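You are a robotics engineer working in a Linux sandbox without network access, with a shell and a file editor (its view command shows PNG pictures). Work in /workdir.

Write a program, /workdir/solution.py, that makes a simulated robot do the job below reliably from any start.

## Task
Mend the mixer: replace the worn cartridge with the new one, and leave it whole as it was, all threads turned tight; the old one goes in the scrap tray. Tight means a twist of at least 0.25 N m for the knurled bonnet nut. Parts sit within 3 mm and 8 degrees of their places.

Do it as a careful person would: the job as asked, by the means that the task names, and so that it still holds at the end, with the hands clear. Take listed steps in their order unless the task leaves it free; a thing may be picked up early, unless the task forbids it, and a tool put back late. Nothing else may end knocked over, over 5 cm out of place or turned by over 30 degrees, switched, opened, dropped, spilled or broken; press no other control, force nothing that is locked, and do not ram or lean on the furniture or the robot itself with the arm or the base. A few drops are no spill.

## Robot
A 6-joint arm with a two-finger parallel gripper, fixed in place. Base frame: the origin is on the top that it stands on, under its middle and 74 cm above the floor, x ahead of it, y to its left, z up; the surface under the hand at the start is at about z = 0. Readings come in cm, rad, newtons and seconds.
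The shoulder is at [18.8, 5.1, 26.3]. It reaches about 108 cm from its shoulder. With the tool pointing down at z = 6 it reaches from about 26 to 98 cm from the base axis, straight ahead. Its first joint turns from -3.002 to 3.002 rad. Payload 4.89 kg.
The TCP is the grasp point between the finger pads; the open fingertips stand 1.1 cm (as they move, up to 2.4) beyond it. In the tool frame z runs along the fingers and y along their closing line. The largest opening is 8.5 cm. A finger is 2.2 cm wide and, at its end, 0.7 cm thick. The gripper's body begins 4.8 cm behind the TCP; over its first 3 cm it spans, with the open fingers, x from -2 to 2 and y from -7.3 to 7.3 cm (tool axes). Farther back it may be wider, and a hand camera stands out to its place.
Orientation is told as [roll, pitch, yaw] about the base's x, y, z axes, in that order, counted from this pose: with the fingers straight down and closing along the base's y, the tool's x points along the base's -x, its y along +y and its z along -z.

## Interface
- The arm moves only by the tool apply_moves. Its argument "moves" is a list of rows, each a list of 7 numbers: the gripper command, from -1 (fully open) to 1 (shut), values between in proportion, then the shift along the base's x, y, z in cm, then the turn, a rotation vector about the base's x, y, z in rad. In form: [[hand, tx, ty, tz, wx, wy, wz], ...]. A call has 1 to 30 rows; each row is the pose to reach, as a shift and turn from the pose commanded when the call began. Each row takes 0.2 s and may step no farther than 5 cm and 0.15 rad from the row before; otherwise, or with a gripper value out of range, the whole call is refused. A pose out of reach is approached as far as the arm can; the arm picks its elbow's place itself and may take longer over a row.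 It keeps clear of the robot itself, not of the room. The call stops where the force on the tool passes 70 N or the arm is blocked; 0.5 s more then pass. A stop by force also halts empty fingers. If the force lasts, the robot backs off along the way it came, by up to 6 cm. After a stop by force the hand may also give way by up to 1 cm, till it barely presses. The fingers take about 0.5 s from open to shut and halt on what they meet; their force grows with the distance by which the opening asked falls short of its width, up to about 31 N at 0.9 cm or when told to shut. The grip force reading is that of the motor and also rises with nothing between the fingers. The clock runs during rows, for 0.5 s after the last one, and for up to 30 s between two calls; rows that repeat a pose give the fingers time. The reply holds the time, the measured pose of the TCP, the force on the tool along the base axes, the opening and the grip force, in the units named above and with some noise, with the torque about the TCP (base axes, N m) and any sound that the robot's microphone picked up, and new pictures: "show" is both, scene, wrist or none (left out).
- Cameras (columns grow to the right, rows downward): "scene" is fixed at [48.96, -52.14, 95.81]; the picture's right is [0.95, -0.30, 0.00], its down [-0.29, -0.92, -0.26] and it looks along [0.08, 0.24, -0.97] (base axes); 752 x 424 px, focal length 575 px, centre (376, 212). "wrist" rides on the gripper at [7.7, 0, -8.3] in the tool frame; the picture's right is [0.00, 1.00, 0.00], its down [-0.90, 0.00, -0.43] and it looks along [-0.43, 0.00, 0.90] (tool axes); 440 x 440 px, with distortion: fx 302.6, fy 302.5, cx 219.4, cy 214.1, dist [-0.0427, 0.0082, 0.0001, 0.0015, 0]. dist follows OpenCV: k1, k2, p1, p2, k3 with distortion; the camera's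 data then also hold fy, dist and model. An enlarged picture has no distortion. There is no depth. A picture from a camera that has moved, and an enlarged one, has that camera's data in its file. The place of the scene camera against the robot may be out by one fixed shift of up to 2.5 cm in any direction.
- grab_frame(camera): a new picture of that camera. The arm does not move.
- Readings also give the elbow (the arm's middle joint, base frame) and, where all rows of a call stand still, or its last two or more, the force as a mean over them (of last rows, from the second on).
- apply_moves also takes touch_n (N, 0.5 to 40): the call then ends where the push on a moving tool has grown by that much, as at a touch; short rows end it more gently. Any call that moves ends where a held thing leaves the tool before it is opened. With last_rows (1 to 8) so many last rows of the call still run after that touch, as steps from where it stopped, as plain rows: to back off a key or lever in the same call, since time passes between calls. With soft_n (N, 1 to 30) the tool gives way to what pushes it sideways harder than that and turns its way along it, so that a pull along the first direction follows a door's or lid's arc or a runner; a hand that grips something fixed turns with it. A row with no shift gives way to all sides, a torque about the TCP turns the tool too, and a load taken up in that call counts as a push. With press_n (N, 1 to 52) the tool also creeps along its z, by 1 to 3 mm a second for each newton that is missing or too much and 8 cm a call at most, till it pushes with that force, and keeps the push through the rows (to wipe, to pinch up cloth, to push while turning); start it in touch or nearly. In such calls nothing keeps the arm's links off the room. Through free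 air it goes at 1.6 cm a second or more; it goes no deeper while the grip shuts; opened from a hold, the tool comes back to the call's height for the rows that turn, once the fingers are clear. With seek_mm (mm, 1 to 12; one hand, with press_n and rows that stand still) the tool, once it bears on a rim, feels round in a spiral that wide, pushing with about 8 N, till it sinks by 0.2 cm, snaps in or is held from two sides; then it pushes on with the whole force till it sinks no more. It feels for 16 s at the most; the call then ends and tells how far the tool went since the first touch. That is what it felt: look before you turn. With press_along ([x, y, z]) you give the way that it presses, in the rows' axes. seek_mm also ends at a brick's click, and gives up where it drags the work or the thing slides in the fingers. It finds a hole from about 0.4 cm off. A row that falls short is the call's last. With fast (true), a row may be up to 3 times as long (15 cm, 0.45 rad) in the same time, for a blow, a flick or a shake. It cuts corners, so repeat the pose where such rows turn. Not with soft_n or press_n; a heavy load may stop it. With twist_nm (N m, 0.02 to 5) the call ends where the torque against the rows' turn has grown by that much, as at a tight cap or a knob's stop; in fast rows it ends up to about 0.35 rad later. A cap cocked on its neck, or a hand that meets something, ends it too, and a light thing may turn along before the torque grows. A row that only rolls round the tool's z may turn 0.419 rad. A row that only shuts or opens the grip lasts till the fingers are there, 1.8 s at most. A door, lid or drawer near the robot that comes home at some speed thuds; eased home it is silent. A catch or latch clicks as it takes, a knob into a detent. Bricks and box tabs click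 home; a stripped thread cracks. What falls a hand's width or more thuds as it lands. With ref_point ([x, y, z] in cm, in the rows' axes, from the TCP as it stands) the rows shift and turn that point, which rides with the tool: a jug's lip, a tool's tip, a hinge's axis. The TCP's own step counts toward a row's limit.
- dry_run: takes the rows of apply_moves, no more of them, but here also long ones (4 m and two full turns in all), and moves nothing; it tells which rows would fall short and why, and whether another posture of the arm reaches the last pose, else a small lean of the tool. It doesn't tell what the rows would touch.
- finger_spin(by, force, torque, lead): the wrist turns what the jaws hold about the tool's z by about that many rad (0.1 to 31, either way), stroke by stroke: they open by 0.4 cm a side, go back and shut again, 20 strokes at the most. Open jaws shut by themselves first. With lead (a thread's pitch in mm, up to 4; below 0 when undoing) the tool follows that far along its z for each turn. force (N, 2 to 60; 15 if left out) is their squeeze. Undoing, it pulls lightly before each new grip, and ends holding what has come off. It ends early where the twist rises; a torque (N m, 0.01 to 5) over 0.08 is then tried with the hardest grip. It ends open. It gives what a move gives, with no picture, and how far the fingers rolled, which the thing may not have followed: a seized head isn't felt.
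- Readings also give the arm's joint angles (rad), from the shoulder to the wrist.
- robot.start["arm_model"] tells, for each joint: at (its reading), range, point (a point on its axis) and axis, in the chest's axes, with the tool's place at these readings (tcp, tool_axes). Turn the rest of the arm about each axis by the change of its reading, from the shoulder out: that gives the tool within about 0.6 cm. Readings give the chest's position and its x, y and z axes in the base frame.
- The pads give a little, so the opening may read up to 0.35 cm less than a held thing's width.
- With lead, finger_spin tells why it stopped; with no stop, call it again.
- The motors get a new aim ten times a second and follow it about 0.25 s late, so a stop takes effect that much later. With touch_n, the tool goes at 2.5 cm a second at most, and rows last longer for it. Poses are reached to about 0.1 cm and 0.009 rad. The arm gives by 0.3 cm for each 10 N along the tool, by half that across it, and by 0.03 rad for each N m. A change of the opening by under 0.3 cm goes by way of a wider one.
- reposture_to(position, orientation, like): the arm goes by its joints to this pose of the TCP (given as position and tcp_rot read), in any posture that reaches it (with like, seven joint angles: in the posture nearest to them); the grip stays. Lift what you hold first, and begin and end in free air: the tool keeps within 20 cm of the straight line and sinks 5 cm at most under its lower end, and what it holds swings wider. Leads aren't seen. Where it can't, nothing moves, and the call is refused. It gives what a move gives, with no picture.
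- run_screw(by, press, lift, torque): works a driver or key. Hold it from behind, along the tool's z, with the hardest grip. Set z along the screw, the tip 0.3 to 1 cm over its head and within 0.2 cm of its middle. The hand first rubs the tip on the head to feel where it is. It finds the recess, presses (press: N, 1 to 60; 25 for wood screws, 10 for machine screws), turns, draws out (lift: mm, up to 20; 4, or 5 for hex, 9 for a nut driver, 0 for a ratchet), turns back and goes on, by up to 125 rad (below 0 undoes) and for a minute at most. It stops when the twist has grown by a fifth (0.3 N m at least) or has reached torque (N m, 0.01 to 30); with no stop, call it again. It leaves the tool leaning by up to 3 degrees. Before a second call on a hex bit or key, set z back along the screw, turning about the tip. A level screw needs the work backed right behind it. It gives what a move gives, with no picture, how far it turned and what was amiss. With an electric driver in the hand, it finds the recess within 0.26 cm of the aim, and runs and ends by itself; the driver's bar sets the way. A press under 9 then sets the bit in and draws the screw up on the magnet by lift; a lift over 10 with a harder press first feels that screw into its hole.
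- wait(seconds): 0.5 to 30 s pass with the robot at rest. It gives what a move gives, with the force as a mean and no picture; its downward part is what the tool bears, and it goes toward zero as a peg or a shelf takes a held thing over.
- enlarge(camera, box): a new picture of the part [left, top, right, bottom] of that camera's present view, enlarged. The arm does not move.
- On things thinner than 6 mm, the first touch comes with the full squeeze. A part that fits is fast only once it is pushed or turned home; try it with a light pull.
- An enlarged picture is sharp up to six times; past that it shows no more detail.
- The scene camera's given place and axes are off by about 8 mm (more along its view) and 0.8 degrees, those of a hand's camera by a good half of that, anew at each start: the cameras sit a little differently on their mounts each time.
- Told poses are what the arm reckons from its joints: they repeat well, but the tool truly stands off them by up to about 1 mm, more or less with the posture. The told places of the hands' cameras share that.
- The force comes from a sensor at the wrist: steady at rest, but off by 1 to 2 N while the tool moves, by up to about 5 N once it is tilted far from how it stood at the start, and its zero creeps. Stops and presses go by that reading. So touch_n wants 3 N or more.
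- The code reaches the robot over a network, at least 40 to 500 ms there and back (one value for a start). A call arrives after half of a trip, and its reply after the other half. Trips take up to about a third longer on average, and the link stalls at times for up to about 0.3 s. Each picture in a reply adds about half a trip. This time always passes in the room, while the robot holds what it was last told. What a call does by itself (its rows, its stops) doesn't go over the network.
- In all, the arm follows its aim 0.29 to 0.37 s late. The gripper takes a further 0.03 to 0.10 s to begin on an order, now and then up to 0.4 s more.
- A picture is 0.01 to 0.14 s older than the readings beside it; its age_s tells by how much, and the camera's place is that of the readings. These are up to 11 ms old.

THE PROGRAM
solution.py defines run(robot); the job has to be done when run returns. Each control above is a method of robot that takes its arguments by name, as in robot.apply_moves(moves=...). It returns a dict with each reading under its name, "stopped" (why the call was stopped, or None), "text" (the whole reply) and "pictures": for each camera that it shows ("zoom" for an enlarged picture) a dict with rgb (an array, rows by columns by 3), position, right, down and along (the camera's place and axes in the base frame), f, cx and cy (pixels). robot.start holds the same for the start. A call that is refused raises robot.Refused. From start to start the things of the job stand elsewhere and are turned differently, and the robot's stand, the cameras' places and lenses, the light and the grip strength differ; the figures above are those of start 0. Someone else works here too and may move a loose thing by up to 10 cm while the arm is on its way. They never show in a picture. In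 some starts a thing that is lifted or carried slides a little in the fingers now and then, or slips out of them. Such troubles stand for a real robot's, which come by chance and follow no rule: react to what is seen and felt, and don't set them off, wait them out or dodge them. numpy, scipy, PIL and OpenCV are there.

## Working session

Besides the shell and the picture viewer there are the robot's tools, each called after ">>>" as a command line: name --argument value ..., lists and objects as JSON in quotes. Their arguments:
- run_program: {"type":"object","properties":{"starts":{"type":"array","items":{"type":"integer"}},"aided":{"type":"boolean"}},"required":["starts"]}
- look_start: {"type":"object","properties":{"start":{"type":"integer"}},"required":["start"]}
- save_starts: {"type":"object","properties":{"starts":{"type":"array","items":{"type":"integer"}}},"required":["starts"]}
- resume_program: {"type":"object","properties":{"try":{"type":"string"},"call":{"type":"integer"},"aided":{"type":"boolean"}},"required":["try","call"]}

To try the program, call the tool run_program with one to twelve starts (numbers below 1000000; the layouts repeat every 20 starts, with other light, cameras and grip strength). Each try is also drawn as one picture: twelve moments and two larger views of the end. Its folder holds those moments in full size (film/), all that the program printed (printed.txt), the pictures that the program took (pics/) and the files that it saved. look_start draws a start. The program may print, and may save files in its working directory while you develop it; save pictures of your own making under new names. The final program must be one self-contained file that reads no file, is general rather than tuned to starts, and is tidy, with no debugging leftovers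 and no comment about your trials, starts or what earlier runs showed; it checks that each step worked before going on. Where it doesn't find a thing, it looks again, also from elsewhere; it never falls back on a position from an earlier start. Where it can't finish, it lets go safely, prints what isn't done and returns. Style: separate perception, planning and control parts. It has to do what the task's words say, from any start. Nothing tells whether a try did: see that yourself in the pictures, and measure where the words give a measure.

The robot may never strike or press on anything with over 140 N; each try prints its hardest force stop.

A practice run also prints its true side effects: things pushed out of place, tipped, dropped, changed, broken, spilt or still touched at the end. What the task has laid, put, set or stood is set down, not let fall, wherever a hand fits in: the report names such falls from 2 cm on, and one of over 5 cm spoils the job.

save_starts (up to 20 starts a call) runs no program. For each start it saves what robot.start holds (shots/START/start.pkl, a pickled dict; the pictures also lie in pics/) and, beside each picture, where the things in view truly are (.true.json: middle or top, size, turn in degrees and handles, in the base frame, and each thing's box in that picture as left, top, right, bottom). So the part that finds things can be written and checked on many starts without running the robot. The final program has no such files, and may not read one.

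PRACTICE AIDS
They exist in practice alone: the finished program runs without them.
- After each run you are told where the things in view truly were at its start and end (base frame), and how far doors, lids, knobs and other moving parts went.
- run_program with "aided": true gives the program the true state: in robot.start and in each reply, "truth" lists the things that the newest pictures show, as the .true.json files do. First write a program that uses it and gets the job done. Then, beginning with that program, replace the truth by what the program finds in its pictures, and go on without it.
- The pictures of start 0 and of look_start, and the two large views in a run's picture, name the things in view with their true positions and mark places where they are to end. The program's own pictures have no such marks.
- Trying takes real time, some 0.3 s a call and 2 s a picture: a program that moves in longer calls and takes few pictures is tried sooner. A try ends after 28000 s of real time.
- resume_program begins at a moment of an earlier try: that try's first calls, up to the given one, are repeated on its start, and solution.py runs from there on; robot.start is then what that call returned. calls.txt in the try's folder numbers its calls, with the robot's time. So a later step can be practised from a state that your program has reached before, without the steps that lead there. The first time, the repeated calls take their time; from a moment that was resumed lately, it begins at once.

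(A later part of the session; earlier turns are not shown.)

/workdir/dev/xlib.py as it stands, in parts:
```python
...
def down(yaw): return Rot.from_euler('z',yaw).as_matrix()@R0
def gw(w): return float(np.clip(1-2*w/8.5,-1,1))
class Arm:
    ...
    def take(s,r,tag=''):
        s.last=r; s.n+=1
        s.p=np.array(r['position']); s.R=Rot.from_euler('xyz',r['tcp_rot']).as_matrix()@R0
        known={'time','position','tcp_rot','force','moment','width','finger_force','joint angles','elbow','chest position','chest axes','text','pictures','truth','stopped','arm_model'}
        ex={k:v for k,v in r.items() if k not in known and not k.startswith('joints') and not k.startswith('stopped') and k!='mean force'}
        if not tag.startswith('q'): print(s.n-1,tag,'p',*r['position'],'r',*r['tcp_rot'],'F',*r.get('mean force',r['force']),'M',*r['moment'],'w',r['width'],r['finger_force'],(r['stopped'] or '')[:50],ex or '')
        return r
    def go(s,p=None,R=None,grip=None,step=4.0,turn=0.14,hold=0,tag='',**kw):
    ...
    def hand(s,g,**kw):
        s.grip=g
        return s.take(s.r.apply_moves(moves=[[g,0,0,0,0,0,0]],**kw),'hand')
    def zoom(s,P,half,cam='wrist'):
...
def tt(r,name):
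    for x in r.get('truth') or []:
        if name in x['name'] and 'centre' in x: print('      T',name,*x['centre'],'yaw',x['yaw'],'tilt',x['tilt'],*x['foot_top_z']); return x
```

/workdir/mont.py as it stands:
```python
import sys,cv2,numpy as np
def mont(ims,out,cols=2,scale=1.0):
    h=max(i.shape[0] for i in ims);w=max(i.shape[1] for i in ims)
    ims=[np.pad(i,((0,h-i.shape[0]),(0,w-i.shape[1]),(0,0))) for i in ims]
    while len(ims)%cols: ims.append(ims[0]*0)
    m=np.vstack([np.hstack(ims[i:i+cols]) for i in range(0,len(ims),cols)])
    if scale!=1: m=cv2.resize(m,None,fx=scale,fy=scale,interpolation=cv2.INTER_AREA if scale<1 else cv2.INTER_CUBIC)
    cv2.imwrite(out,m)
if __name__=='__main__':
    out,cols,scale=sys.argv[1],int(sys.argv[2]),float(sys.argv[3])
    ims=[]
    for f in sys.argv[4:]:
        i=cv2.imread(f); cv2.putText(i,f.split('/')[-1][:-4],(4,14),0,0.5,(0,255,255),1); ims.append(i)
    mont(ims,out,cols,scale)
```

>>> resume_program --try "005_start6" --call 103 --aided true

```text
start 6: the program ran to its end; ended at 241 s after 41 calls; force stops 0; side effects: mx cartridge is still touched; picture: runs/006_start6/film.png
truly, at the start (base frame, cm): new cartridge middle [57.8, -32.7, 3.3], turned -174.0 degrees; chrome dome middle [47.9, -24.2, 10.0], turned 10.0 degrees; mixer lever middle [48.5, -27.4, 12.8], turned 10.0 degrees; scrap tray top [69.5, -38.7, 0.4], turned -45.0 degrees
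truly, at the end (base frame, cm): new cartridge middle [48.0, -24.3, 10.1], turned 10.0 degrees; knurled bonnet nut middle [33.9, -22.2, 0.8], turned 49.0 degrees; chrome dome middle [40.0, -41.1, 1.2], turned 10.0 degrees; mixer lever middle [32.4, -35.4, 1.3], turned 10.0 degrees; worn cartridge middle [69.5, -38.8, 3.7], turned 10.0 degrees; scrap tray top [69.5, -38.7, 0.4], turned -45.0 degrees; mixer leaflet middle [67.8, -8.0, 13.3], turned -47.0 degrees; scrap tray middle [69.5, -38.7, 1.3], turned -45.0 degrees; yellow lock ring middle [21.1, 7.6, 0.7], turned -45.0 degrees
0 start p 47.93 -24.2 18.01 r -0.002 0.003 -1.398 F -0.4 0.0 0.3 M -0.02 -0.07 -0.02 w 8.51 0.0  
2 hand p 47.95 -24.16 12.61 r 0.002 -0.003 -1.393 F -0.24 -0.07 0.66 M -0.03 -0.01 -0.01 w 2.4 40.7  
4  ->[ 47.95 -24.19  12.9 ] p 47.95 -24.15 12.9 r 0.002 -0.003 -1.393 F -0.04 -0.32 -0.49 M -0.01 -0.04 -0.01 w 2.4 41.2  
5  ->[ 47.95 -24.19  13.3 ] p 47.95 -24.17 13.3 r 0.002 -0.003 -1.393 F -0.24 0.0 -0.3 M 0.0 -0.06 -0.01 w 2.4 41.4  
6  ->[ 47.95 -24.19  14.  ] p 47.96 -24.16 13.97 r 0.002 -0.003 -1.393 F -0.1 -0.27 -0.44 M 0.06 -0.01 -0.03 w 2.4 41.0  
7  ->[ 47.95 -24.19  15.  ] p 47.93 -24.14 14.97 r 0.002 -0.003 -1.393 F -0.38 -0.2 -0.49 M -0.02 -0.06 -0.01 w 2.4 40.7  
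8  ->[ 47.95 -24.19  16.  ] p 47.95 -24.16 15.97 r 0.002 -0.003 -1.393 F -0.06 -0.06 -0.56 M -0.01 -0.02 -0.02 w 2.4 41.5  
9  ->[ 47.95 -24.19  17.5 ] p 47.96 -24.15 17.45 r 0.002 -0.003 -1.393 F -0.2 -0.27 -0.22 M -0.01 -0.02 -0.03 w 2.4 41.1  
      T worn 48.0 -24.3 14.9 yaw 10.0 tilt 0 11.6 18.2
14  ->[ 69.5 -38.7   4. ] p 69.51 -38.7 6.2 r 0.005 -0.002 -1.393 F 0.1 -0.6 0.9 M 0.05 -0.01 0.0 w 2.4 41.4 stopped in row 9: the force on the tool changed by 
15 hand p 69.5 -38.7 6.2 r 0.005 -0.002 -1.393 F -0.16 -0.59 0.67 M 0.07 -0.04 0.01 w 5.06 0.1  
28 hand p 57.85 -32.84 7.3 r 0.004 -0.002 0.108 F -0.46 -0.24 1.03 M 0.08 -0.1 0.0 w 0.9 41.0  
      T new 57.8 -32.7 3.3 yaw -174.0 tilt 1 0.0 6.5
30 hand p 57.85 -32.84 7.3 r 0.004 -0.002 0.108 F -0.39 -0.4 0.62 M 0.05 -0.08 0.0 w 3.01 0.1  
32 hand p 57.85 -32.82 7.27 r 0.005 -0.002 1.676 F -0.19 -0.27 0.58 M 0.02 -0.08 0.0 w 0.9 40.8  
      T new 57.8 -32.6 3.3 yaw -174.0 tilt 0 0.0 6.5
36  ->[ 47.95 -24.19  17.8 ] p 47.92 -24.15 17.81 r 0.007 0.002 -1.393 F -0.3 -0.5 0.0 M 0.08 -0.07 -0.01 w 0.9 40.2  
      T new 47.9 -24.3 13.8 yaw 10.0 tilt 0 10.5 17.1
39  ->[ 47.95 -24.19  13.5 ] p 47.94 -24.2 14.07 r 0.007 0.002 -1.393 F 0.2 -0.1 1.2 M 0.01 0.02 -0.01 w 0.9 41.3 stopped in row 21: the force on the tool changed b 
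      T new 48.0 -24.3 10.1 yaw 10.0 tilt 0 6.8 13.3
```

```bash
cd /workdir; head -12 runs/006_start6/printed.txt; python3 mont.py v/a.png 3 0.75 $(ls runs/006_start6/pics/*zoom.png )
```

```text
0 start p 47.93 -24.2 18.01 r -0.002 0.003 -1.398 F -0.4 0.0 0.3 M -0.02 -0.07 -0.02 w 8.51 0.0  
2 hand p 47.95 -24.16 12.61 r 0.002 -0.003 -1.393 F -0.24 -0.07 0.66 M -0.03 -0.01 -0.01 w 2.4 40.7  
4  ->[ 47.95 -24.19  12.9 ] p 47.95 -24.15 12.9 r 0.002 -0.003 -1.393 F -0.04 -0.32 -0.49 M -0.01 -0.04 -0.01 w 2.4 41.2  
5  ->[ 47.95 -24.19  13.3 ] p 47.95 -24.17 13.3 r 0.002 -0.003 -1.393 F -0.24 0.0 -0.3 M 0.0 -0.06 -0.01 w 2.4 41.4  
6  ->[ 47.95 -24.19  14.  ] p 47.96 -24.16 13.97 r 0.002 -0.003 -1.393 F -0.1 -0.27 -0.44 M 0.06 -0.01 -0.03 w 2.4 41.0  
7  ->[ 47.95 -24.19  15.  ] p 47.93 -24.14 14.97 r 0.002 -0.003 -1.393 F -0.38 -0.2 -0.49 M -0.02 -0.06 -0.01 w 2.4 40.7  
8  ->[ 47.95 -24.19  16.  ] p 47.95 -24.16 15.97 r 0.002 -0.003 -1.393 F -0.06 -0.06 -0.56 M -0.01 -0.02 -0.02 w 2.4 41.5  
9  ->[ 47.95 -24.19  17.5 ] p 47.96 -24.15 17.45 r 0.002 -0.003 -1.393 F -0.2 -0.27 -0.22 M -0.01 -0.02 -0.03 w 2.4 41.1  
      T worn 48.0 -24.3 14.9 yaw 10.0 tilt 0 11.6 18.2
14  ->[ 69.5 -38.7   4. ] p 69.51 -38.7 6.2 r 0.005 -0.002 -1.393 F 0.1 -0.6 0.9 M 0.05 -0.01 0.0 w 2.4 41.4 stopped in row 9: the force on the tool changed by 
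15 hand p 69.5 -38.7 6.2 r 0.005 -0.002 -1.393 F -0.16 -0.59 0.67 M 0.07 -0.04 0.01 w 5.06 0.1  
28 hand p 57.85 -32.84 7.3 r 0.004 -0.002 0.108 F -0.46 -0.24 1.03 M 0.08 -0.1 0.0 w 0.9 41.0  
```

View /workdir/v/a.png

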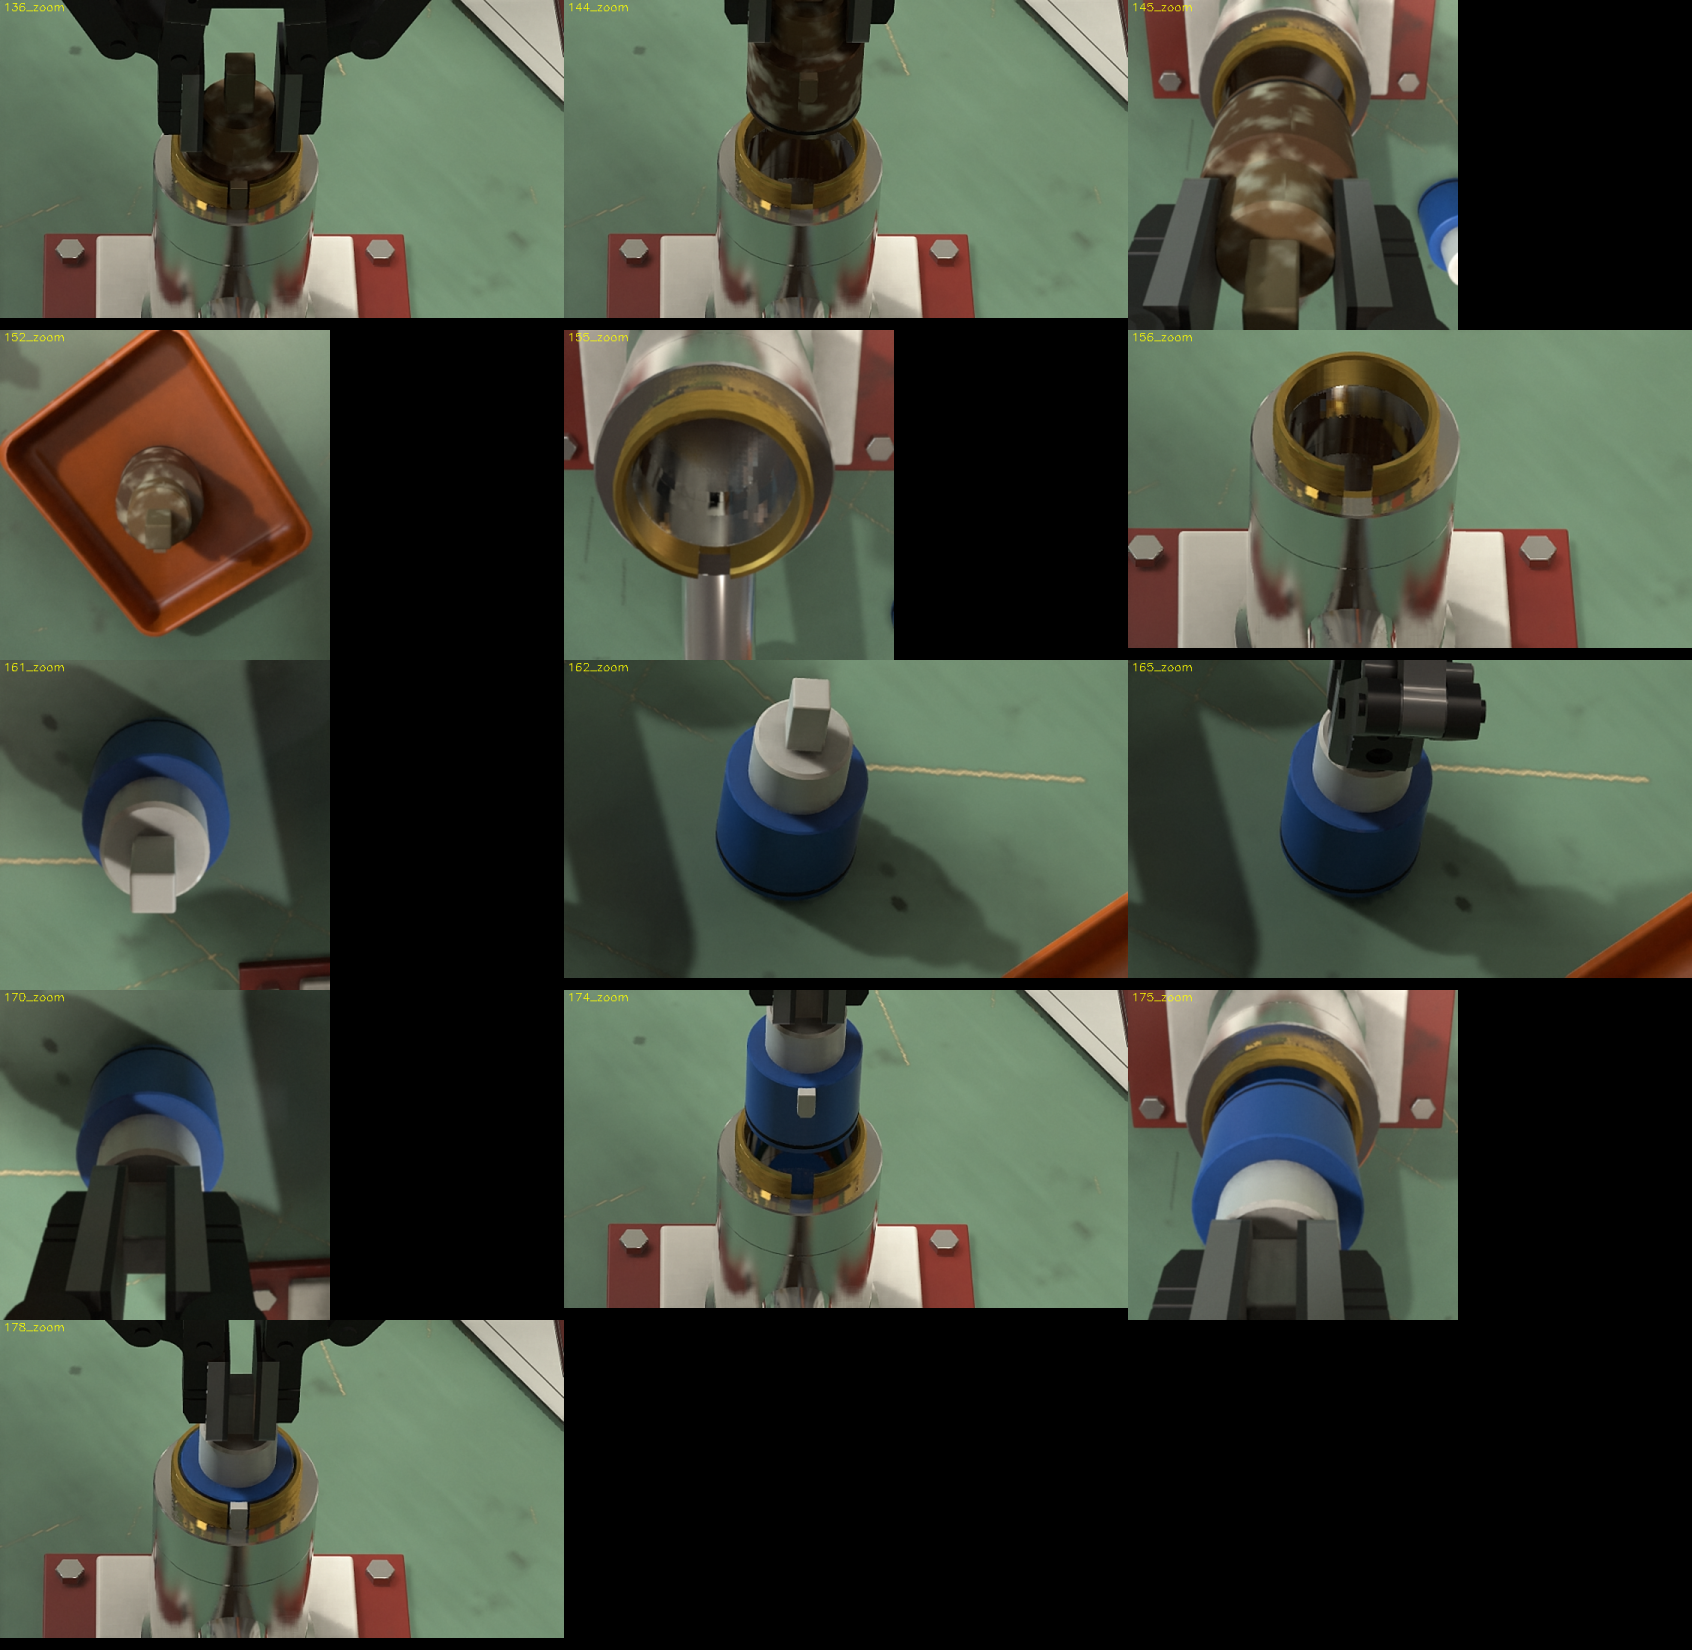

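```bash
cd /workdir; cat runs/006_start6/calls.txt | tail -2; 
cat > dev/e5.py <<'EOF'
def run(robot):
    a=Arm(robot); a.grip=1
    a.scene=robot.grab_frame(camera='scene')['pictures']['scene']
    M=np.array([47.95,-24.19]); psi=math.radians(10-90)
    at=lambda z,P=M: [P[0],P[1],z]
    P1=np.array([31.89,-32.23]);P2=np.array([40.07,-41.18]);P3=M+np.array([-14,2])
    a.go(at(13.7),down(psi),hold=2)
    a.go(at(14.07),down(psi),hold=2)
    a.hand(gw(4))
    def pick(P,z,w):
        a.go(at(18),down(psi),tag='q')
        a.go(at(18,P),down(psi+1.57),tag='q',grip=gw(w+2))
        a.go(at(z,P),down(psi+1.57),tag='q')
        a.hand(1); a.hand(gw(w+2))
        a.go(at(z,P),down(psi),tag='q',turn=.4)
        a.hand(1)
        a.go(at(17,P),down(psi),tag='q')
        a.go(at(17),down(psi),tag='q')
    pick(P3,2.29,4.6)
    y=psi+2.8
    a.go(at(17),down(y),tag='q',turn=.14)
    tt(a.go(at(11),down(y),step=.25,touch_n=4,show='scene'),'nut')
    z=a.cp[2]-.15
    for k in range(6):
        for d in (1.5,1.5,1.5):
            y-=d; z-=d*.15/2/math.pi
            r=a.go(at(z),down(y),turn=.1,twist_nm=.4,show='scene'); tt(r,'nut')
            if r['stopped']: break
        if r['stopped']: break
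        a.hand(gw(6))
        for i in range(2):
            y+=2.25
            a.go(at(z+.15),down(y),turn=.14,tag='q')
        a.hand(1)
    print(r['text'])
    a.take(robot.wait(seconds=1))
    for i in range(4):
        r=a.go(None,Rot.from_euler('z',-.01).as_matrix()@a.cR,hold=2,show='scene'); tt(r,'nut')
        if abs(r['moment'][2])>.6: break
    a.hand(gw(6))
    a.zoom(at(11),5,'scene')
    a.go(at(18),None,tag='q')
    pick(P2,2.2,5.1)
    tt(a.go(at(10.5),down(psi),step=.25,touch_n=4,show='scene'),'dome')
    for i in range(8):
        r=a.go(a.cp-[0,0,.15],hold=2,show='scene'); tt(r,'dome')
        if r['force'][2]>20: break
    a.hand(gw(7))
    a.go(at(18),down(psi),tag='q')
    a.go(at(18,P1),down(psi),tag='q')
    a.go(at(2.29,P1),down(psi),tag='q')
    a.hand(1)
    a.go(at(18,P1),down(psi),tag='q')
    a.go(at(17),down(psi),tag='q')
    tt(a.go(at(13),down(psi),step=.25,touch_n=4,show='scene'),'lever')
    for i in range(8):
        r=a.go(a.cp-[0,0,.15],hold=2,show='scene'); tt(r,'lever')
        if r['force'][2]>20: break
    a.hand(gw(7))
    a.go(at(22),down(psi),tag='q')
    a.zoom(at(11),5,'scene')
EOF
cat dev/xlib.py dev/e5.py > solution.py
```

```text
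143 240.2 s apply_moves
144 240.3 s enlarge
```

>>> resume_program --try "006_start6" --call 143 --aided true

```text
start 6: the program ran to its end; ended at 445 s after 87 calls; force stops 0; side effects: none; picture: runs/007_start6/film.png
truly, at the start (base frame, cm): new cartridge middle [57.8, -32.7, 3.3], turned -174.0 degrees; chrome dome middle [47.9, -24.2, 10.0], turned 10.0 degrees; mixer lever middle [48.5, -27.4, 12.8], turned 10.0 degrees; scrap tray top [69.5, -38.7, 0.4], turned -45.0 degrees
truly, at the end (base frame, cm): chrome dome middle [47.9, -24.2, 10.0], turned 10.0 degrees; mixer lever middle [48.5, -27.4, 12.8], turned 10.0 degrees; worn cartridge middle [69.5, -38.8, 3.7], turned 10.0 degrees; scrap tray top [69.5, -38.7, 0.4], turned -45.0 degrees; mixer leaflet middle [67.8, -8.0, 13.3], turned -47.0 degrees; scrap tray middle [69.5, -38.7, 1.3], turned -45.0 degrees

65  ->[ 47.95 -24.19  10.47] p 47.95 -24.18 11.07 r -0.002 -0.007 -1.622 F -2.98 2.41 14.19 M 0.09 0.01 -0.03 w 5.25 40.8  
      T dome 47.9 -24.2 10.0 yaw 10.0 tilt 0 8.8 11.3
66  ->[ 47.95 -24.19  10.32] p 47.95 -24.18 11.07 r -0.002 -0.007 -1.622 F -3.74 2.95 16.89 M 0.07 0.0 -0.05 w 5.25 40.3  
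      T dome 47.9 -24.2 10.0 yaw 10.0 tilt 0 8.8 11.3
67  ->[ 47.95 -24.19  10.17] p 47.95 -24.21 10.94 r 0.0 -0.009 -1.622 F -3.97 3.13 18.68 M 0.01 0.07 -0.06 w 5.25 40.7  
      T dome 47.9 -24.2 10.0 yaw 10.0 tilt 0 8.8 11.3
68  ->[ 47.95 -24.19  10.02] p 47.97 -24.22 10.81 r 0.0 -0.009 -1.623 F -3.77 3.27 18.75 M -0.02 0.09 -0.06 w 5.25 41.1  
      T dome 47.9 -24.2 10.0 yaw 10.0 tilt 0 8.8 11.3
69  ->[ 47.95 -24.19   9.87] p 47.97 -24.24 10.73 r -0.002 -0.01 -1.622 F -3.85 2.56 20.3 M 0.04 0.1 -0.01 w 5.25 41.3  {'heard': 'pop'}
      T dome 47.9 -24.2 10.0 yaw 10.0 tilt 0 8.8 11.3
70 hand p 47.97 -24.24 10.74 r -0.002 -0.01 -1.622 F 0.2 -0.15 0.48 M 0.01 -0.01 -0.01 w 7.04 0.2  
74 hand p 31.88 -32.25 2.39 r -0.005 -0.002 -1.623 F -0.34 0.19 1.18 M 0.03 -0.03 -0.02 w 3.71 40.7  
77  ->[ 47.95 -24.19  13.  ] p 47.96 -24.2 13.95 r -0.003 -0.003 -1.621 F -0.2 -0.6 -0.6 M 0.01 0.0 -0.01 w 3.71 40.6 stopped in row 14: the force on the tool changed b {'heard': 'snap'}
      T lever 48.5 -27.4 12.8 yaw 9.0 tilt 0 11.5 14.0
78  ->[ 47.95 -24.19  13.8 ] p 47.96 -24.2 13.95 r -0.003 -0.003 -1.621 F -0.04 0.04 0.54 M -0.01 0.05 -0.02 w 3.71 40.2  
      T lever 48.5 -27.4 12.8 yaw 9.0 tilt 0 11.5 14.0
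79  ->[ 47.95 -24.19  13.65] p 47.96 -24.2 13.95 r -0.003 -0.003 -1.621 F -1.09 1.06 5.94 M 0.02 0.08 0.0 w 3.71 39.9  
      T lever 48.5 -27.4 12.8 yaw 9.0 tilt 0 11.5 14.0
80  ->[ 47.95 -24.19  13.5 ] p 47.96 -24.2 13.95 r -0.003 -0.003 -1.621 F -1.61 1.64 8.68 M 0.05 0.11 -0.01 w 3.71 40.7  
      T lever 48.5 -27.4 12.8 yaw 9.0 tilt 0 11.5 14.0
81  ->[ 47.95 -24.19  13.35] p 47.96 -24.2 13.95 r -0.003 -0.003 -1.621 F -2.73 2.64 13.79 M 0.08 0.12 0.0 w 3.71 41.1  
      T lever 48.5 -27.4 12.8 yaw 9.0 tilt 0 11.5 14.0
82  ->[ 47.95 -24.19  13.2 ] p 47.96 -24.2 13.95 r -0.004 -0.004 -1.62 F -3.42 3.11 16.61 M 0.11 0.12 0.01 w 3.71 40.3  
      T lever 48.5 -27.4 12.8 yaw 9.0 tilt 0 11.5 14.0
83  ->[ 47.95 -24.19  13.05] p 47.96 -24.21 13.94 r -0.002 -0.004 -1.62 F -4.78 4.22 21.6 M 0.07 0.05 0.02 w 3.71 40.5  
      T lever 48.5 -27.4 12.8 yaw 9.0 tilt 0 11.5 14.0
84 hand p 47.96 -24.2 13.94 r -0.002 -0.004 -1.62 F -0.09 0.08 0.73 M -0.04 0.01 -0.03 w 7.04 0.1
```

```bash
cd /workdir; head -c -2400 runs/007_start6/printed.txt | grep -v -E "^(chest|elbow|joint)"
```

```text
0 start p 47.95 -24.19 14.08 r 0.007 0.002 -1.393 F 0.2 -0.1 1.2 M 0.01 0.02 -0.01 w 0.9 40.7 stopped in row 21: the force on the tool changed b 
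1  ->[ 47.95 -24.19  13.7 ] p 47.99 -24.19 14.07 r 0.0 0.0 -1.393 F -0.56 1.4 8.34 M 0.1 -0.04 0.0 w 0.9 40.9  
2  ->[ 47.95 -24.19  14.07] p 47.99 -24.19 14.08 r -0.002 0.002 -1.393 F 0.22 -0.07 1.5 M 0.04 -0.04 0.0 w 0.9 40.6  
3 hand p 47.99 -24.18 14.07 r -0.002 0.002 -1.393 F 0.0 -0.3 0.62 M 0.0 -0.01 0.0 w 4.0 0.1  
7 hand p 33.96 -22.16 2.35 r -0.003 -0.005 0.173 F -0.3 -0.39 1.24 M 0.07 -0.07 -0.01 w 4.67 40.4  
8 hand p 33.97 -22.18 2.33 r -0.005 -0.005 0.173 F -0.4 -0.5 0.44 M 0.08 -0.06 -0.01 w 6.59 0.0  
10 hand p 33.94 -22.18 2.33 r -0.007 -0.005 -1.398 F -0.29 -0.47 1.23 M 0.1 -0.07 0.01 w 4.67 40.5  
14  ->[ 47.95 -24.19  11.  ] p 47.98 -24.16 11.66 r 0.002 -0.006 1.402 F 0.2 -0.2 0.9 M 0.06 -0.02 0.0 w 4.67 40.6 stopped in row 23: the force on the tool changed b 
      T nut 47.9 -24.2 10.1 yaw -150.0 tilt 0 9.3 10.8
15  ->[ 47.95 -24.19  11.47] p 48.0 -24.19 11.63 r 0.0 -0.002 -0.096 F -1.0 0.0 3.7 M 0.09 -0.07 0.05 w 4.67 40.8  
      T nut 47.9 -24.2 10.0 yaw 124.0 tilt 0 9.3 10.8
16  ->[ 47.95 -24.19  11.44] p 47.97 -24.2 11.57 r 0.0 -0.002 -1.597 F -0.2 0.3 3.2 M 0.04 0.02 0.04 w 4.67 40.5  
      T nut 47.9 -24.2 10.0 yaw 38.0 tilt 0 9.2 10.7
17  ->[ 47.95 -24.19  11.4 ] p 47.94 -24.18 11.54 r 0.0 -0.004 -3.098 F 0.2 0.2 3.1 M 0.07 0.07 0.06 w 4.67 40.6  
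      T nut 47.9 -24.2 10.0 yaw -48.0 tilt 0 9.2 10.7
18 hand p 47.92 -24.19 11.36 r 0.0 -0.004 -3.1 F 0.21 -0.24 1.0 M 0.03 0.01 0.0 w 6.02 0.0  
21 hand p 47.95 -24.14 11.6 r 0.0 -0.005 1.405 F -0.4 0.19 3.03 M 0.05 -0.01 -0.02 w 4.67 40.5  
22  ->[ 47.95 -24.19  11.37] p 47.97 -24.17 11.57 r 0.0 -0.005 -0.098 F -0.9 0.8 5.7 M 0.09 0.07 0.01 w 4.67 41.1  
      T nut 47.9 -24.2 9.9 yaw -134.0 tilt 0 9.2 10.7
23  ->[ 47.95 -24.19  11.33] p 47.95 -24.21 11.56 r -0.002 -0.005 -1.594 F -1.0 1.3 5.9 M 0.11 -0.02 0.03 w 4.67 40.9  
      T nut 47.9 -24.2 9.9 yaw 140.0 tilt 0 9.1 10.6
24  ->[ 47.95 -24.19  11.3 ] p 47.92 -24.19 11.52 r -0.002 -0.005 -3.094 F -0.4 1.9 6.3 M 0.03 0.02 0.04 w 4.67 40.2  
      T nut 47.9 -24.2 9.9 yaw 54.0 tilt 0 9.1 10.6
25 hand p 47.92 -24.18 11.52 r -0.002 -0.005 -3.094 F 0.09 0.21 0.68 M -0.03 -0.03 -0.01 w 6.02 0.0  
28 hand p 47.95 -24.15 11.43 r -0.003 -0.005 1.403 F 0.21 -0.14 0.78 M 0.03 0.02 -0.02 w 4.64 39.8  
29  ->[ 47.95 -24.19  11.26] p 47.97 -24.16 11.39 r -0.003 -0.005 -0.096 F -0.8 1.3 6.7 M -0.01 0.04 0.01 w 4.64 40.2  
      T nut 47.9 -24.2 9.8 yaw -31.0 tilt 0 9.1 10.6
30  ->[ 47.95 -24.19  11.22] p 47.95 -24.19 11.35 r -0.004 -0.005 -1.598 F 0.0 0.8 5.9 M 0.05 -0.04 0.03 w 4.64 40.2  
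      T nut 47.9 -24.2 9.8 yaw -117.0 tilt 0 9.0 10.5
31  ->[ 47.95 -24.19  11.19] p 47.94 -24.2 11.3 r -0.004 -0.006 -3.094 F -0.6 0.4 6.3 M 0.03 -0.06 0.03 w 4.64 39.7  
      T nut 47.9 -24.2 9.7 yaw 158.0 tilt 0 9.0 10.5
32 hand p 47.93 -24.2 11.29 r -0.004 -0.006 -3.096 F -0.04 -0.67 0.73 M 0.14 -0.03 -0.03 w 6.08 0.1  
35 hand p 47.95 -24.18 11.32 r -0.004 -0.004 1.403 F -0.18 -0.11 1.24 M -0.14 -0.14 0.0 w 4.67 40.6  
36  ->[ 47.95 -24.19  11.15] p 47.97 -24.19 11.28 r -0.004 -0.003 -0.094 F -1.1 0.7 6.4 M -0.01 -0.06 0.02 w 4.67 40.1  
      T nut 47.9 -24.2 9.7 yaw 72.0 tilt 0 9.0 10.5
37  ->[ 47.95 -24.19  11.12] p 47.96 -24.18 11.24 r -0.002 -0.004 -1.597 F -1.0 1.3 7.3 M 0.16 0.12 0.04 w 4.67 40.3  
      T nut 47.9 -24.2 9.7 yaw -14.0 tilt 0 8.9 10.4
38  ->[ 47.95 -24.19  11.08] p 47.95 -24.18 11.2 r -0.001 -0.004 -3.095 F -0.8 0.6 7.4 M 0.2 0.06 0.03 w 4.67 39.9  
      T nut 47.9 -24.2 9.6 yaw -100.0 tilt 0 8.9 10.4
39 hand p 47.95 -24.18 11.19 r -0.001 -0.004 -3.095 F -0.1 -0.57 0.75 M 0.05 -0.05 -0.02 w 6.02 0.0  
42 hand p 47.96 -24.21 11.15 r -0.002 -0.005 1.403 F 0.19 -0.39 1.08 M -0.01 -0.03 -0.03 w 4.61 40.2  
43  ->[ 47.95 -24.19  11.04] p 47.95 -24.19 11.12 r 0.0 -0.004 0.274 F 0.4 0.5 0.8 M -0.18 -0.03 -0.51 w 4.61 41.2 stopped in row 13: the torque grew by the amount a 
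      T nut 47.9 -24.2 9.6 yaw -164.0 tilt 0 8.9 10.4
time: 369.8
position: [47.95, -24.19, 11.12]
tcp_rot: [0.0, -0.004, 0.274]
force: [0.4, 0.5, 0.8]
moment: [-0.18, -0.03, -0.51]
width: 4.61
finger_force: 41.2
stopped in row 13: the torque grew by the amount asked; the commanded pose is now the measured one
44  p 47.94 -24.19 11.11 r 0.0 -0.004 0.285 F 0.27 -0.44 1.45 M 0.6 0.16 -0.09 w 4.61 40.4  
45  ->[ 47.95 -24.19  11.12] p 47.94 -24.19 11.11 r 0.0 -0.003 0.281 F -0.21 -0.62 1.05 M 0.27 0.16 0.33 w 4.61 40.2  
      T nut 47.9 -24.2 9.6 yaw -164.0 tilt 0 8.9 10.4
46  ->[ 47.95 -24.19  11.12] p 47.94 -24.19 11.1 r 0.0 -0.005 0.278 F -0.17 -0.57 1.04 M -0.23 -0.26 0.08 w 4.61 41.1  
      T nut 47.9 -24.2 9.6 yaw -164.0 tilt 0 8.9 10.4
47  ->[ 47.95 -24.19  11.12] p 47.94 -24.19 11.09 r 0.0 -0.005 0.267 F 0.03 -0.92 1.1 M 0.49 0.13 0.28 w 4.61 40.3  
      T nut 47.9 -24.2 9.6 yaw -164.0 tilt 0 8.9 10.4
48  ->[ 47.95 -24.19  11.12] p 47.93 -24.19 11.09 r 0.002 -0.005 0.256 F 0.14 -0.51 1.1 M -0.14 0.04 0.53 w 4.61 40.8  
      T nut 47.9 -24.2 9.6 yaw -165.0 tilt 0 8.9 10.4
49 hand p 47.93 -24.19 11.08 r 0.002 -0.005 0.248 F 0.08 -0.02 0.12 M -0.04 0.01 -0.04 w 6.05 0.1  
55 hand p 40.03 -41.16 2.21 r 0.0 -0.007 -0.05 F 0.11 -0.35 0.6 M 0.07 -0.03 0.0 w 5.25 40.8  
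56 hand p 40.03 -41.16 2.2 r 0.0 -0.007 -0.05 F 0.16 -0.28 0.43 M 0.03 -0.02 0.0 w 7.1 0.1  
58 hand p 40.05 -41.17 2.24 r -0.002 -0.007 -1.622 F -0.01 -0.39 0.29 M 0.05 0.0 0.0 w 5.25 40.6  
61  ->[ 47.95 -24.19  10.5 ] p 47.95 -24.19 11.07 r -0.002 -0.007 -1.622 F 2.4 -1.0 -1.0 M -0.01 0.0 -0.01 w 5.25 40.6 stopped in row 26: the force on the tool changed b {'heard': 'snap'}
      T dome 47.9 -24.2 10.0 yaw 10.0 tilt 0 8.8 11.3
62  ->[ 47.95 -24.19  10.92] p 47.95 -24.19 11.07 r -0.002 -0.007 -1.622 F 0.34 -0.35 0.85 M 0.0 -0.02 -0.02 w 5.25 40.9  
      T dome 47.9 -24.2 10.0 yaw 10.0 tilt 0 8.8 11.3
63  ->[ 47.95 -24.19  10.77] p 47.95 -24.19 11.07 r -0.002 -0.007 -1.622 F -1.14 0.84 6.13 M 0.02 -0.03 -0.02 w 5.25 41.0  
      T dome 47.9 -24.2 10.0 yaw 10.0 tilt 0 8.8 11.3
64  ->[ 47.95 -24.19  10.62] p 47.95 -24.19 11.07 r -0.002 -0.007 -1.622 F -1.85 1.32 8.85 M 0.02 -0.02 -0.02 w 5.25 40.1  
      T dome 47.9 -24.2 10.0 yaw 10.0 tilt 0 8.8 11.3
65  ->[ 47.95 -24.19  10.47] p 47.95 -24.18 11.07 r -0.002 -0.007 -1.622 F -2.98 2.41 14.19 M 0.09 
```

```bash
cd /workdir; sed -n '183,190p' runs/007_start6/calls.txt; 
cat > dev/e6.py <<'EOF'
def run(robot):
    a=Arm(robot); a.grip=1
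    def turn(d,**kw):
        r=robot.apply_moves(moves=[[1,0,0,d*.15/6.28*(i+1)/n,0,0,d*(i+1)/n] for n in [math.ceil(abs(d)/.1)] for i in range(n)],**kw)
        ms=[r['moment'][2]]+[robot.wait(seconds=.5)['moment'][2] for i in range(2)]
        y=[x['yaw'] for x in robot.grab_frame(camera='scene')['truth'] if 'nut' in x['name']]
        print(d,r['tcp_rot'][2],ms,y,r.get('heard') or '',r['stopped'] or '')
    turn(-.6)
    for i in range(5): turn(-.08)
    for i in range(16): turn(-.025)
    for i in range(12): turn(.025)
EOF
cat dev/xlib.py dev/e6.py > solution.py
```

```text
183 356.0 s apply_moves
184 360.3 s apply_moves
185 364.5 s apply_moves
186 366.3 s apply_moves
187 369.8 s apply_moves
188 371.5 s wait
189 372.9 s apply_moves
190 374.4 s apply_moves
```

>>> resume_program --try "007_start6" --call 186 --aided true

```text
start 6: the program ran to its end; ended at 491 s after 136 calls; force stops 0; side effects: mx nut is still touched; picture: runs/008_start6/film.png
truly, at the start (base frame, cm): new cartridge middle [57.8, -32.7, 3.3], turned -174.0 degrees; chrome dome middle [47.9, -24.2, 10.0], turned 10.0 degrees; mixer lever middle [48.5, -27.4, 12.8], turned 10.0 degrees; scrap tray top [69.5, -38.7, 0.4], turned -45.0 degrees
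truly, at the end (base frame, cm): new cartridge middle [48.0, -24.3, 10.0], turned 10.0 degrees; knurled bonnet nut middle [47.9, -24.2, 9.6], turned -166.0 degrees; chrome dome middle [40.0, -41.1, 1.2], turned 10.0 degrees; mixer lever middle [32.4, -35.4, 1.3], turned 10.0 degrees; worn cartridge middle [69.5, -38.8, 3.7], turned 10.0 degrees; scrap tray top [69.5, -38.7, 0.4], turned -45.0 degrees; mixer leaflet middle [67.8, -8.0, 13.3], turned -47.0 degrees; scrap tray middle [69.5, -38.7, 1.3], turned -45.0 degrees; yellow lock ring middle [21.1, 7.6, 0.7], turned -45.0 degrees; black float middle [26.0, 14.0, 2.2], turned -45.0 degrees
0 start p 47.96 -24.21 11.15 r -0.002 -0.005 1.403 F 0.19 -0.39 1.08 M -0.01 -0.03 -0.03 w 4.61 40.2  
-0.6 0.804 [0.01, -0.07, -0.05] [-134.0]  
-0.08 0.723 [0.03, -0.02, -0.02] [-139.0]  
-0.08 0.649 [0.03, 0.02, -0.01] [-143.0]  
-0.08 0.571 [0.02, -0.04, 0.0] [-148.0]  
-0.08 0.489 [0.05, -0.03, -0.08] [-152.0]  
-0.08 0.412 [0.11, 0.01, 0.08] [-157.0]  
-0.025 0.389 [0.13, -0.03, 0.12] [-158.0]  
-0.025 0.365 [0.25, 0.04, 0.03] [-159.0]  
-0.025 0.342 [0.15, 0.24, 0.22] [-160.0]  
-0.025 0.316 [0.33, -0.04, 0.13] [-162.0]  
-0.025 0.293 [0.23, 0.21, 0.13] [-163.0]  
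-0.025 0.272 [0.38, 0.42, 0.04] [-164.0]  
-0.025 0.244 [0.4, 0.28, 0.13] [-165.0]  
-0.025 0.225 [0.29, 0.42, 0.53] [-166.0]  
-0.025 0.197 [0.51, 0.32, 0.52] [-167.0]  
-0.025 0.176 [0.72, 0.34, 0.51] [-168.0]  
-0.025 0.154 [0.75, 0.46, 0.53] [-169.0]  
-0.025 0.121 [0.75, 0.61, 0.13] [-169.0]  
-0.025 0.101 [0.72, 0.58, 0.33] [-170.0]  
-0.025 0.077 [0.63, 0.27, 0.06] [-170.0]  
-0.025 0.054 [0.6, 0.38, 0.17] [-170.0]  
-0.025 0.021 [0.43, 0.4, -0.07] [-170.0]  
0.025 0.017 [-0.41, 0.04, 0.15] [-170.0]  
0.025 0.05 [-0.02, -0.21, -0.12] [-170.0]  
0.025 0.073 [-0.33, 0.11, -0.08] [-170.0]  
0.025 0.101 [-0.17, -0.07, 0.31] [-170.0]  
0.025 0.127 [-0.15, 0.27, 0.04] [-170.0]  
0.025 0.147 [-0.32, -0.29, 0.11] [-170.0]  
0.025 0.166 [-0.41, -0.29, -0.29] [-170.0]  
0.025 0.185 [-0.57, -0.44, -0.34] [-170.0]  
0.025 0.21 [-0.73, -0.58, -0.37] [-169.0]  
0.025 0.232 [-0.61, -0.36, -0.32] [-168.0]  
0.025 0.262 [-0.64, -0.57, -0.26] [-167.0]  
0.025 0.286 [-0.58, -0.34, -0.23] [-166.0]
```

>>> save_starts --starts '[20,21,22,23,24,25,26,27,28,29,30,31,32,33,34,35,36,37,38,39]'

```text
shots/20: start.pkl, pics/000_scene.true.json, pics/000_wrist.true.json
shots/21: start.pkl, pics/000_scene.true.json, pics/000_wrist.true.json
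shots/22: start.pkl, pics/000_scene.true.json, pics/000_wrist.true.json
shots/23: start.pkl, pics/000_scene.true.json, pics/000_wrist.true.json
shots/24: start.pkl, pics/000_scene.true.json, pics/000_wrist.true.json
shots/25: start.pkl, pics/000_scene.true.json, pics/000_wrist.true.json
shots/26: start.pkl, pics/000_scene.true.json, pics/000_wrist.true.json
shots/27: start.pkl, pics/000_scene.true.json, pics/000_wrist.true.json
shots/28: start.pkl, pics/000_scene.true.json, pics/000_wrist.true.json
shots/29: start.pkl, pics/000_scene.true.json, pics/000_wrist.true.json
shots/30: start.pkl, pics/000_scene.true.json, pics/000_wrist.true.json
shots/31: start.pkl, pics/000_scene.true.json, pics/000_wrist.true.json
shots/32: start.pkl, pics/000_scene.true.json, pics/000_wrist.true.json
shots/33: start.pkl, pics/000_scene.true.json, pics/000_wrist.true.json
shots/34: start.pkl, pics/000_scene.true.json, pics/000_wrist.true.json
shots/35: start.pkl, pics/000_scene.true.json, pics/000_wrist.true.json
shots/36: start.pkl, pics/000_scene.true.json, pics/000_wrist.true.json
shots/37: start.pkl, pics/000_scene.true.json, pics/000_wrist.true.json
shots/38: start.pkl, pics/000_scene.true.json, pics/000_wrist.true.json
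shots/39: start.pkl, pics/000_scene.true.json, pics/000_wrist.true.json
```

```bash
cd /workdir; df -h . | tail -1; python3 -c "
import pickle,json,cv2,numpy as np
from mont import mont
ims=[]
for s in range(20,40):
    d=pickle.load(open(f'shots/{s}/start.pkl','rb'))
    w=d['pictures']['wrist']
    im=w['rgb'][:,:,::-1].copy()
    cv2.putText(im,str(s),(10,410),0,1,(0,255,255),2)
    ims.append(im)
    T={t['name']:t for t in json.load(open(f'shots/{s}/pics/000_scene.true.json'))['things']}
    if s<28: print(s,d['position'],d['pictures']['scene']['position'],w['f'],w['cx'],w['cy'],w['dist'][0],T['new cartridge']['centre'],T['new cartridge']['yaw'],T['chrome dome']['centre'],T['chrome dome']['yaw'],d['arm_model']['point'][0])
mont(ims,'v/a.png',5,0.7)
"
```

```text
/dev/vda        252G  1.6G   80G   2% /
20 [42.74, -22.01, 39.1] [ 30.91 -46.27  92.84] 302.6 219.4 214.1 -0.0427 [48.0, -21.9, 3.3] -80.0 [55.0, -31.3, 10.0] 10.0 [6.0, 0.0, 0.0]
21 [-14.34, -76.27, 29.54] [ -4.54 -73.65 100.34] 302.6 219.4 214.1 -0.0427 [23.0, -72.1, 3.3] 137.0 [26.8, -51.0, 10.0] -35.0 [6.0, 0.0, 0.0]
22 [49.0, -36.4, 35.77] [ 23.68 -23.32  92.68] 302.6 219.4 214.1 -0.0427 [53.2, -23.6, 3.3] -84.0 [44.4, -13.6, 10.0] 10.0 [6.0, 0.0, 0.0]
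23 [52.59, -32.12, 37.59] [-11.73 -40.97  97.37] 302.6 219.4 214.1 -0.0427 [10.0, -31.3, 3.3] -26.0 [26.8, -36.0, 10.0] -35.0 [6.0, 0.0, 0.0]
24 [40.61, -42.99, 38.14] [  61.08 -129.04   76.4 ] 302.6 219.4 214.1 -0.0427 [54.8, -22.8, 3.3] -162.0 [44.4, -27.7, 10.0] 10.0 [6.0, 0.0, 0.0]
25 [57.24, 9.04, 34.17] [ 43.54 -61.67  82.64] 302.6 219.4 214.1 -0.0427 [59.0, -19.5, 3.3] 88.0 [47.9, -10.1, 10.0] 10.0 [6.0, 0.0, 0.0]
26 [18.72, -51.31, 37.88] [ 35.22 -76.2  131.41] 302.6 219.4 214.1 -0.0427 [57.8, -32.7, 3.3] -174.0 [47.9, -24.2, 10.0] 10.0 [6.0, 0.0, 0.0]
27 [45.33, -34.19, 40.72] [ 53.17 -49.68  93.59] 302.6 219.4 214.1 -0.0427 [63.5, -15.8, 3.3] -74.0 [55.0, -24.2, 10.0] 10.0 [6.0, 0.0, 0.0]
```

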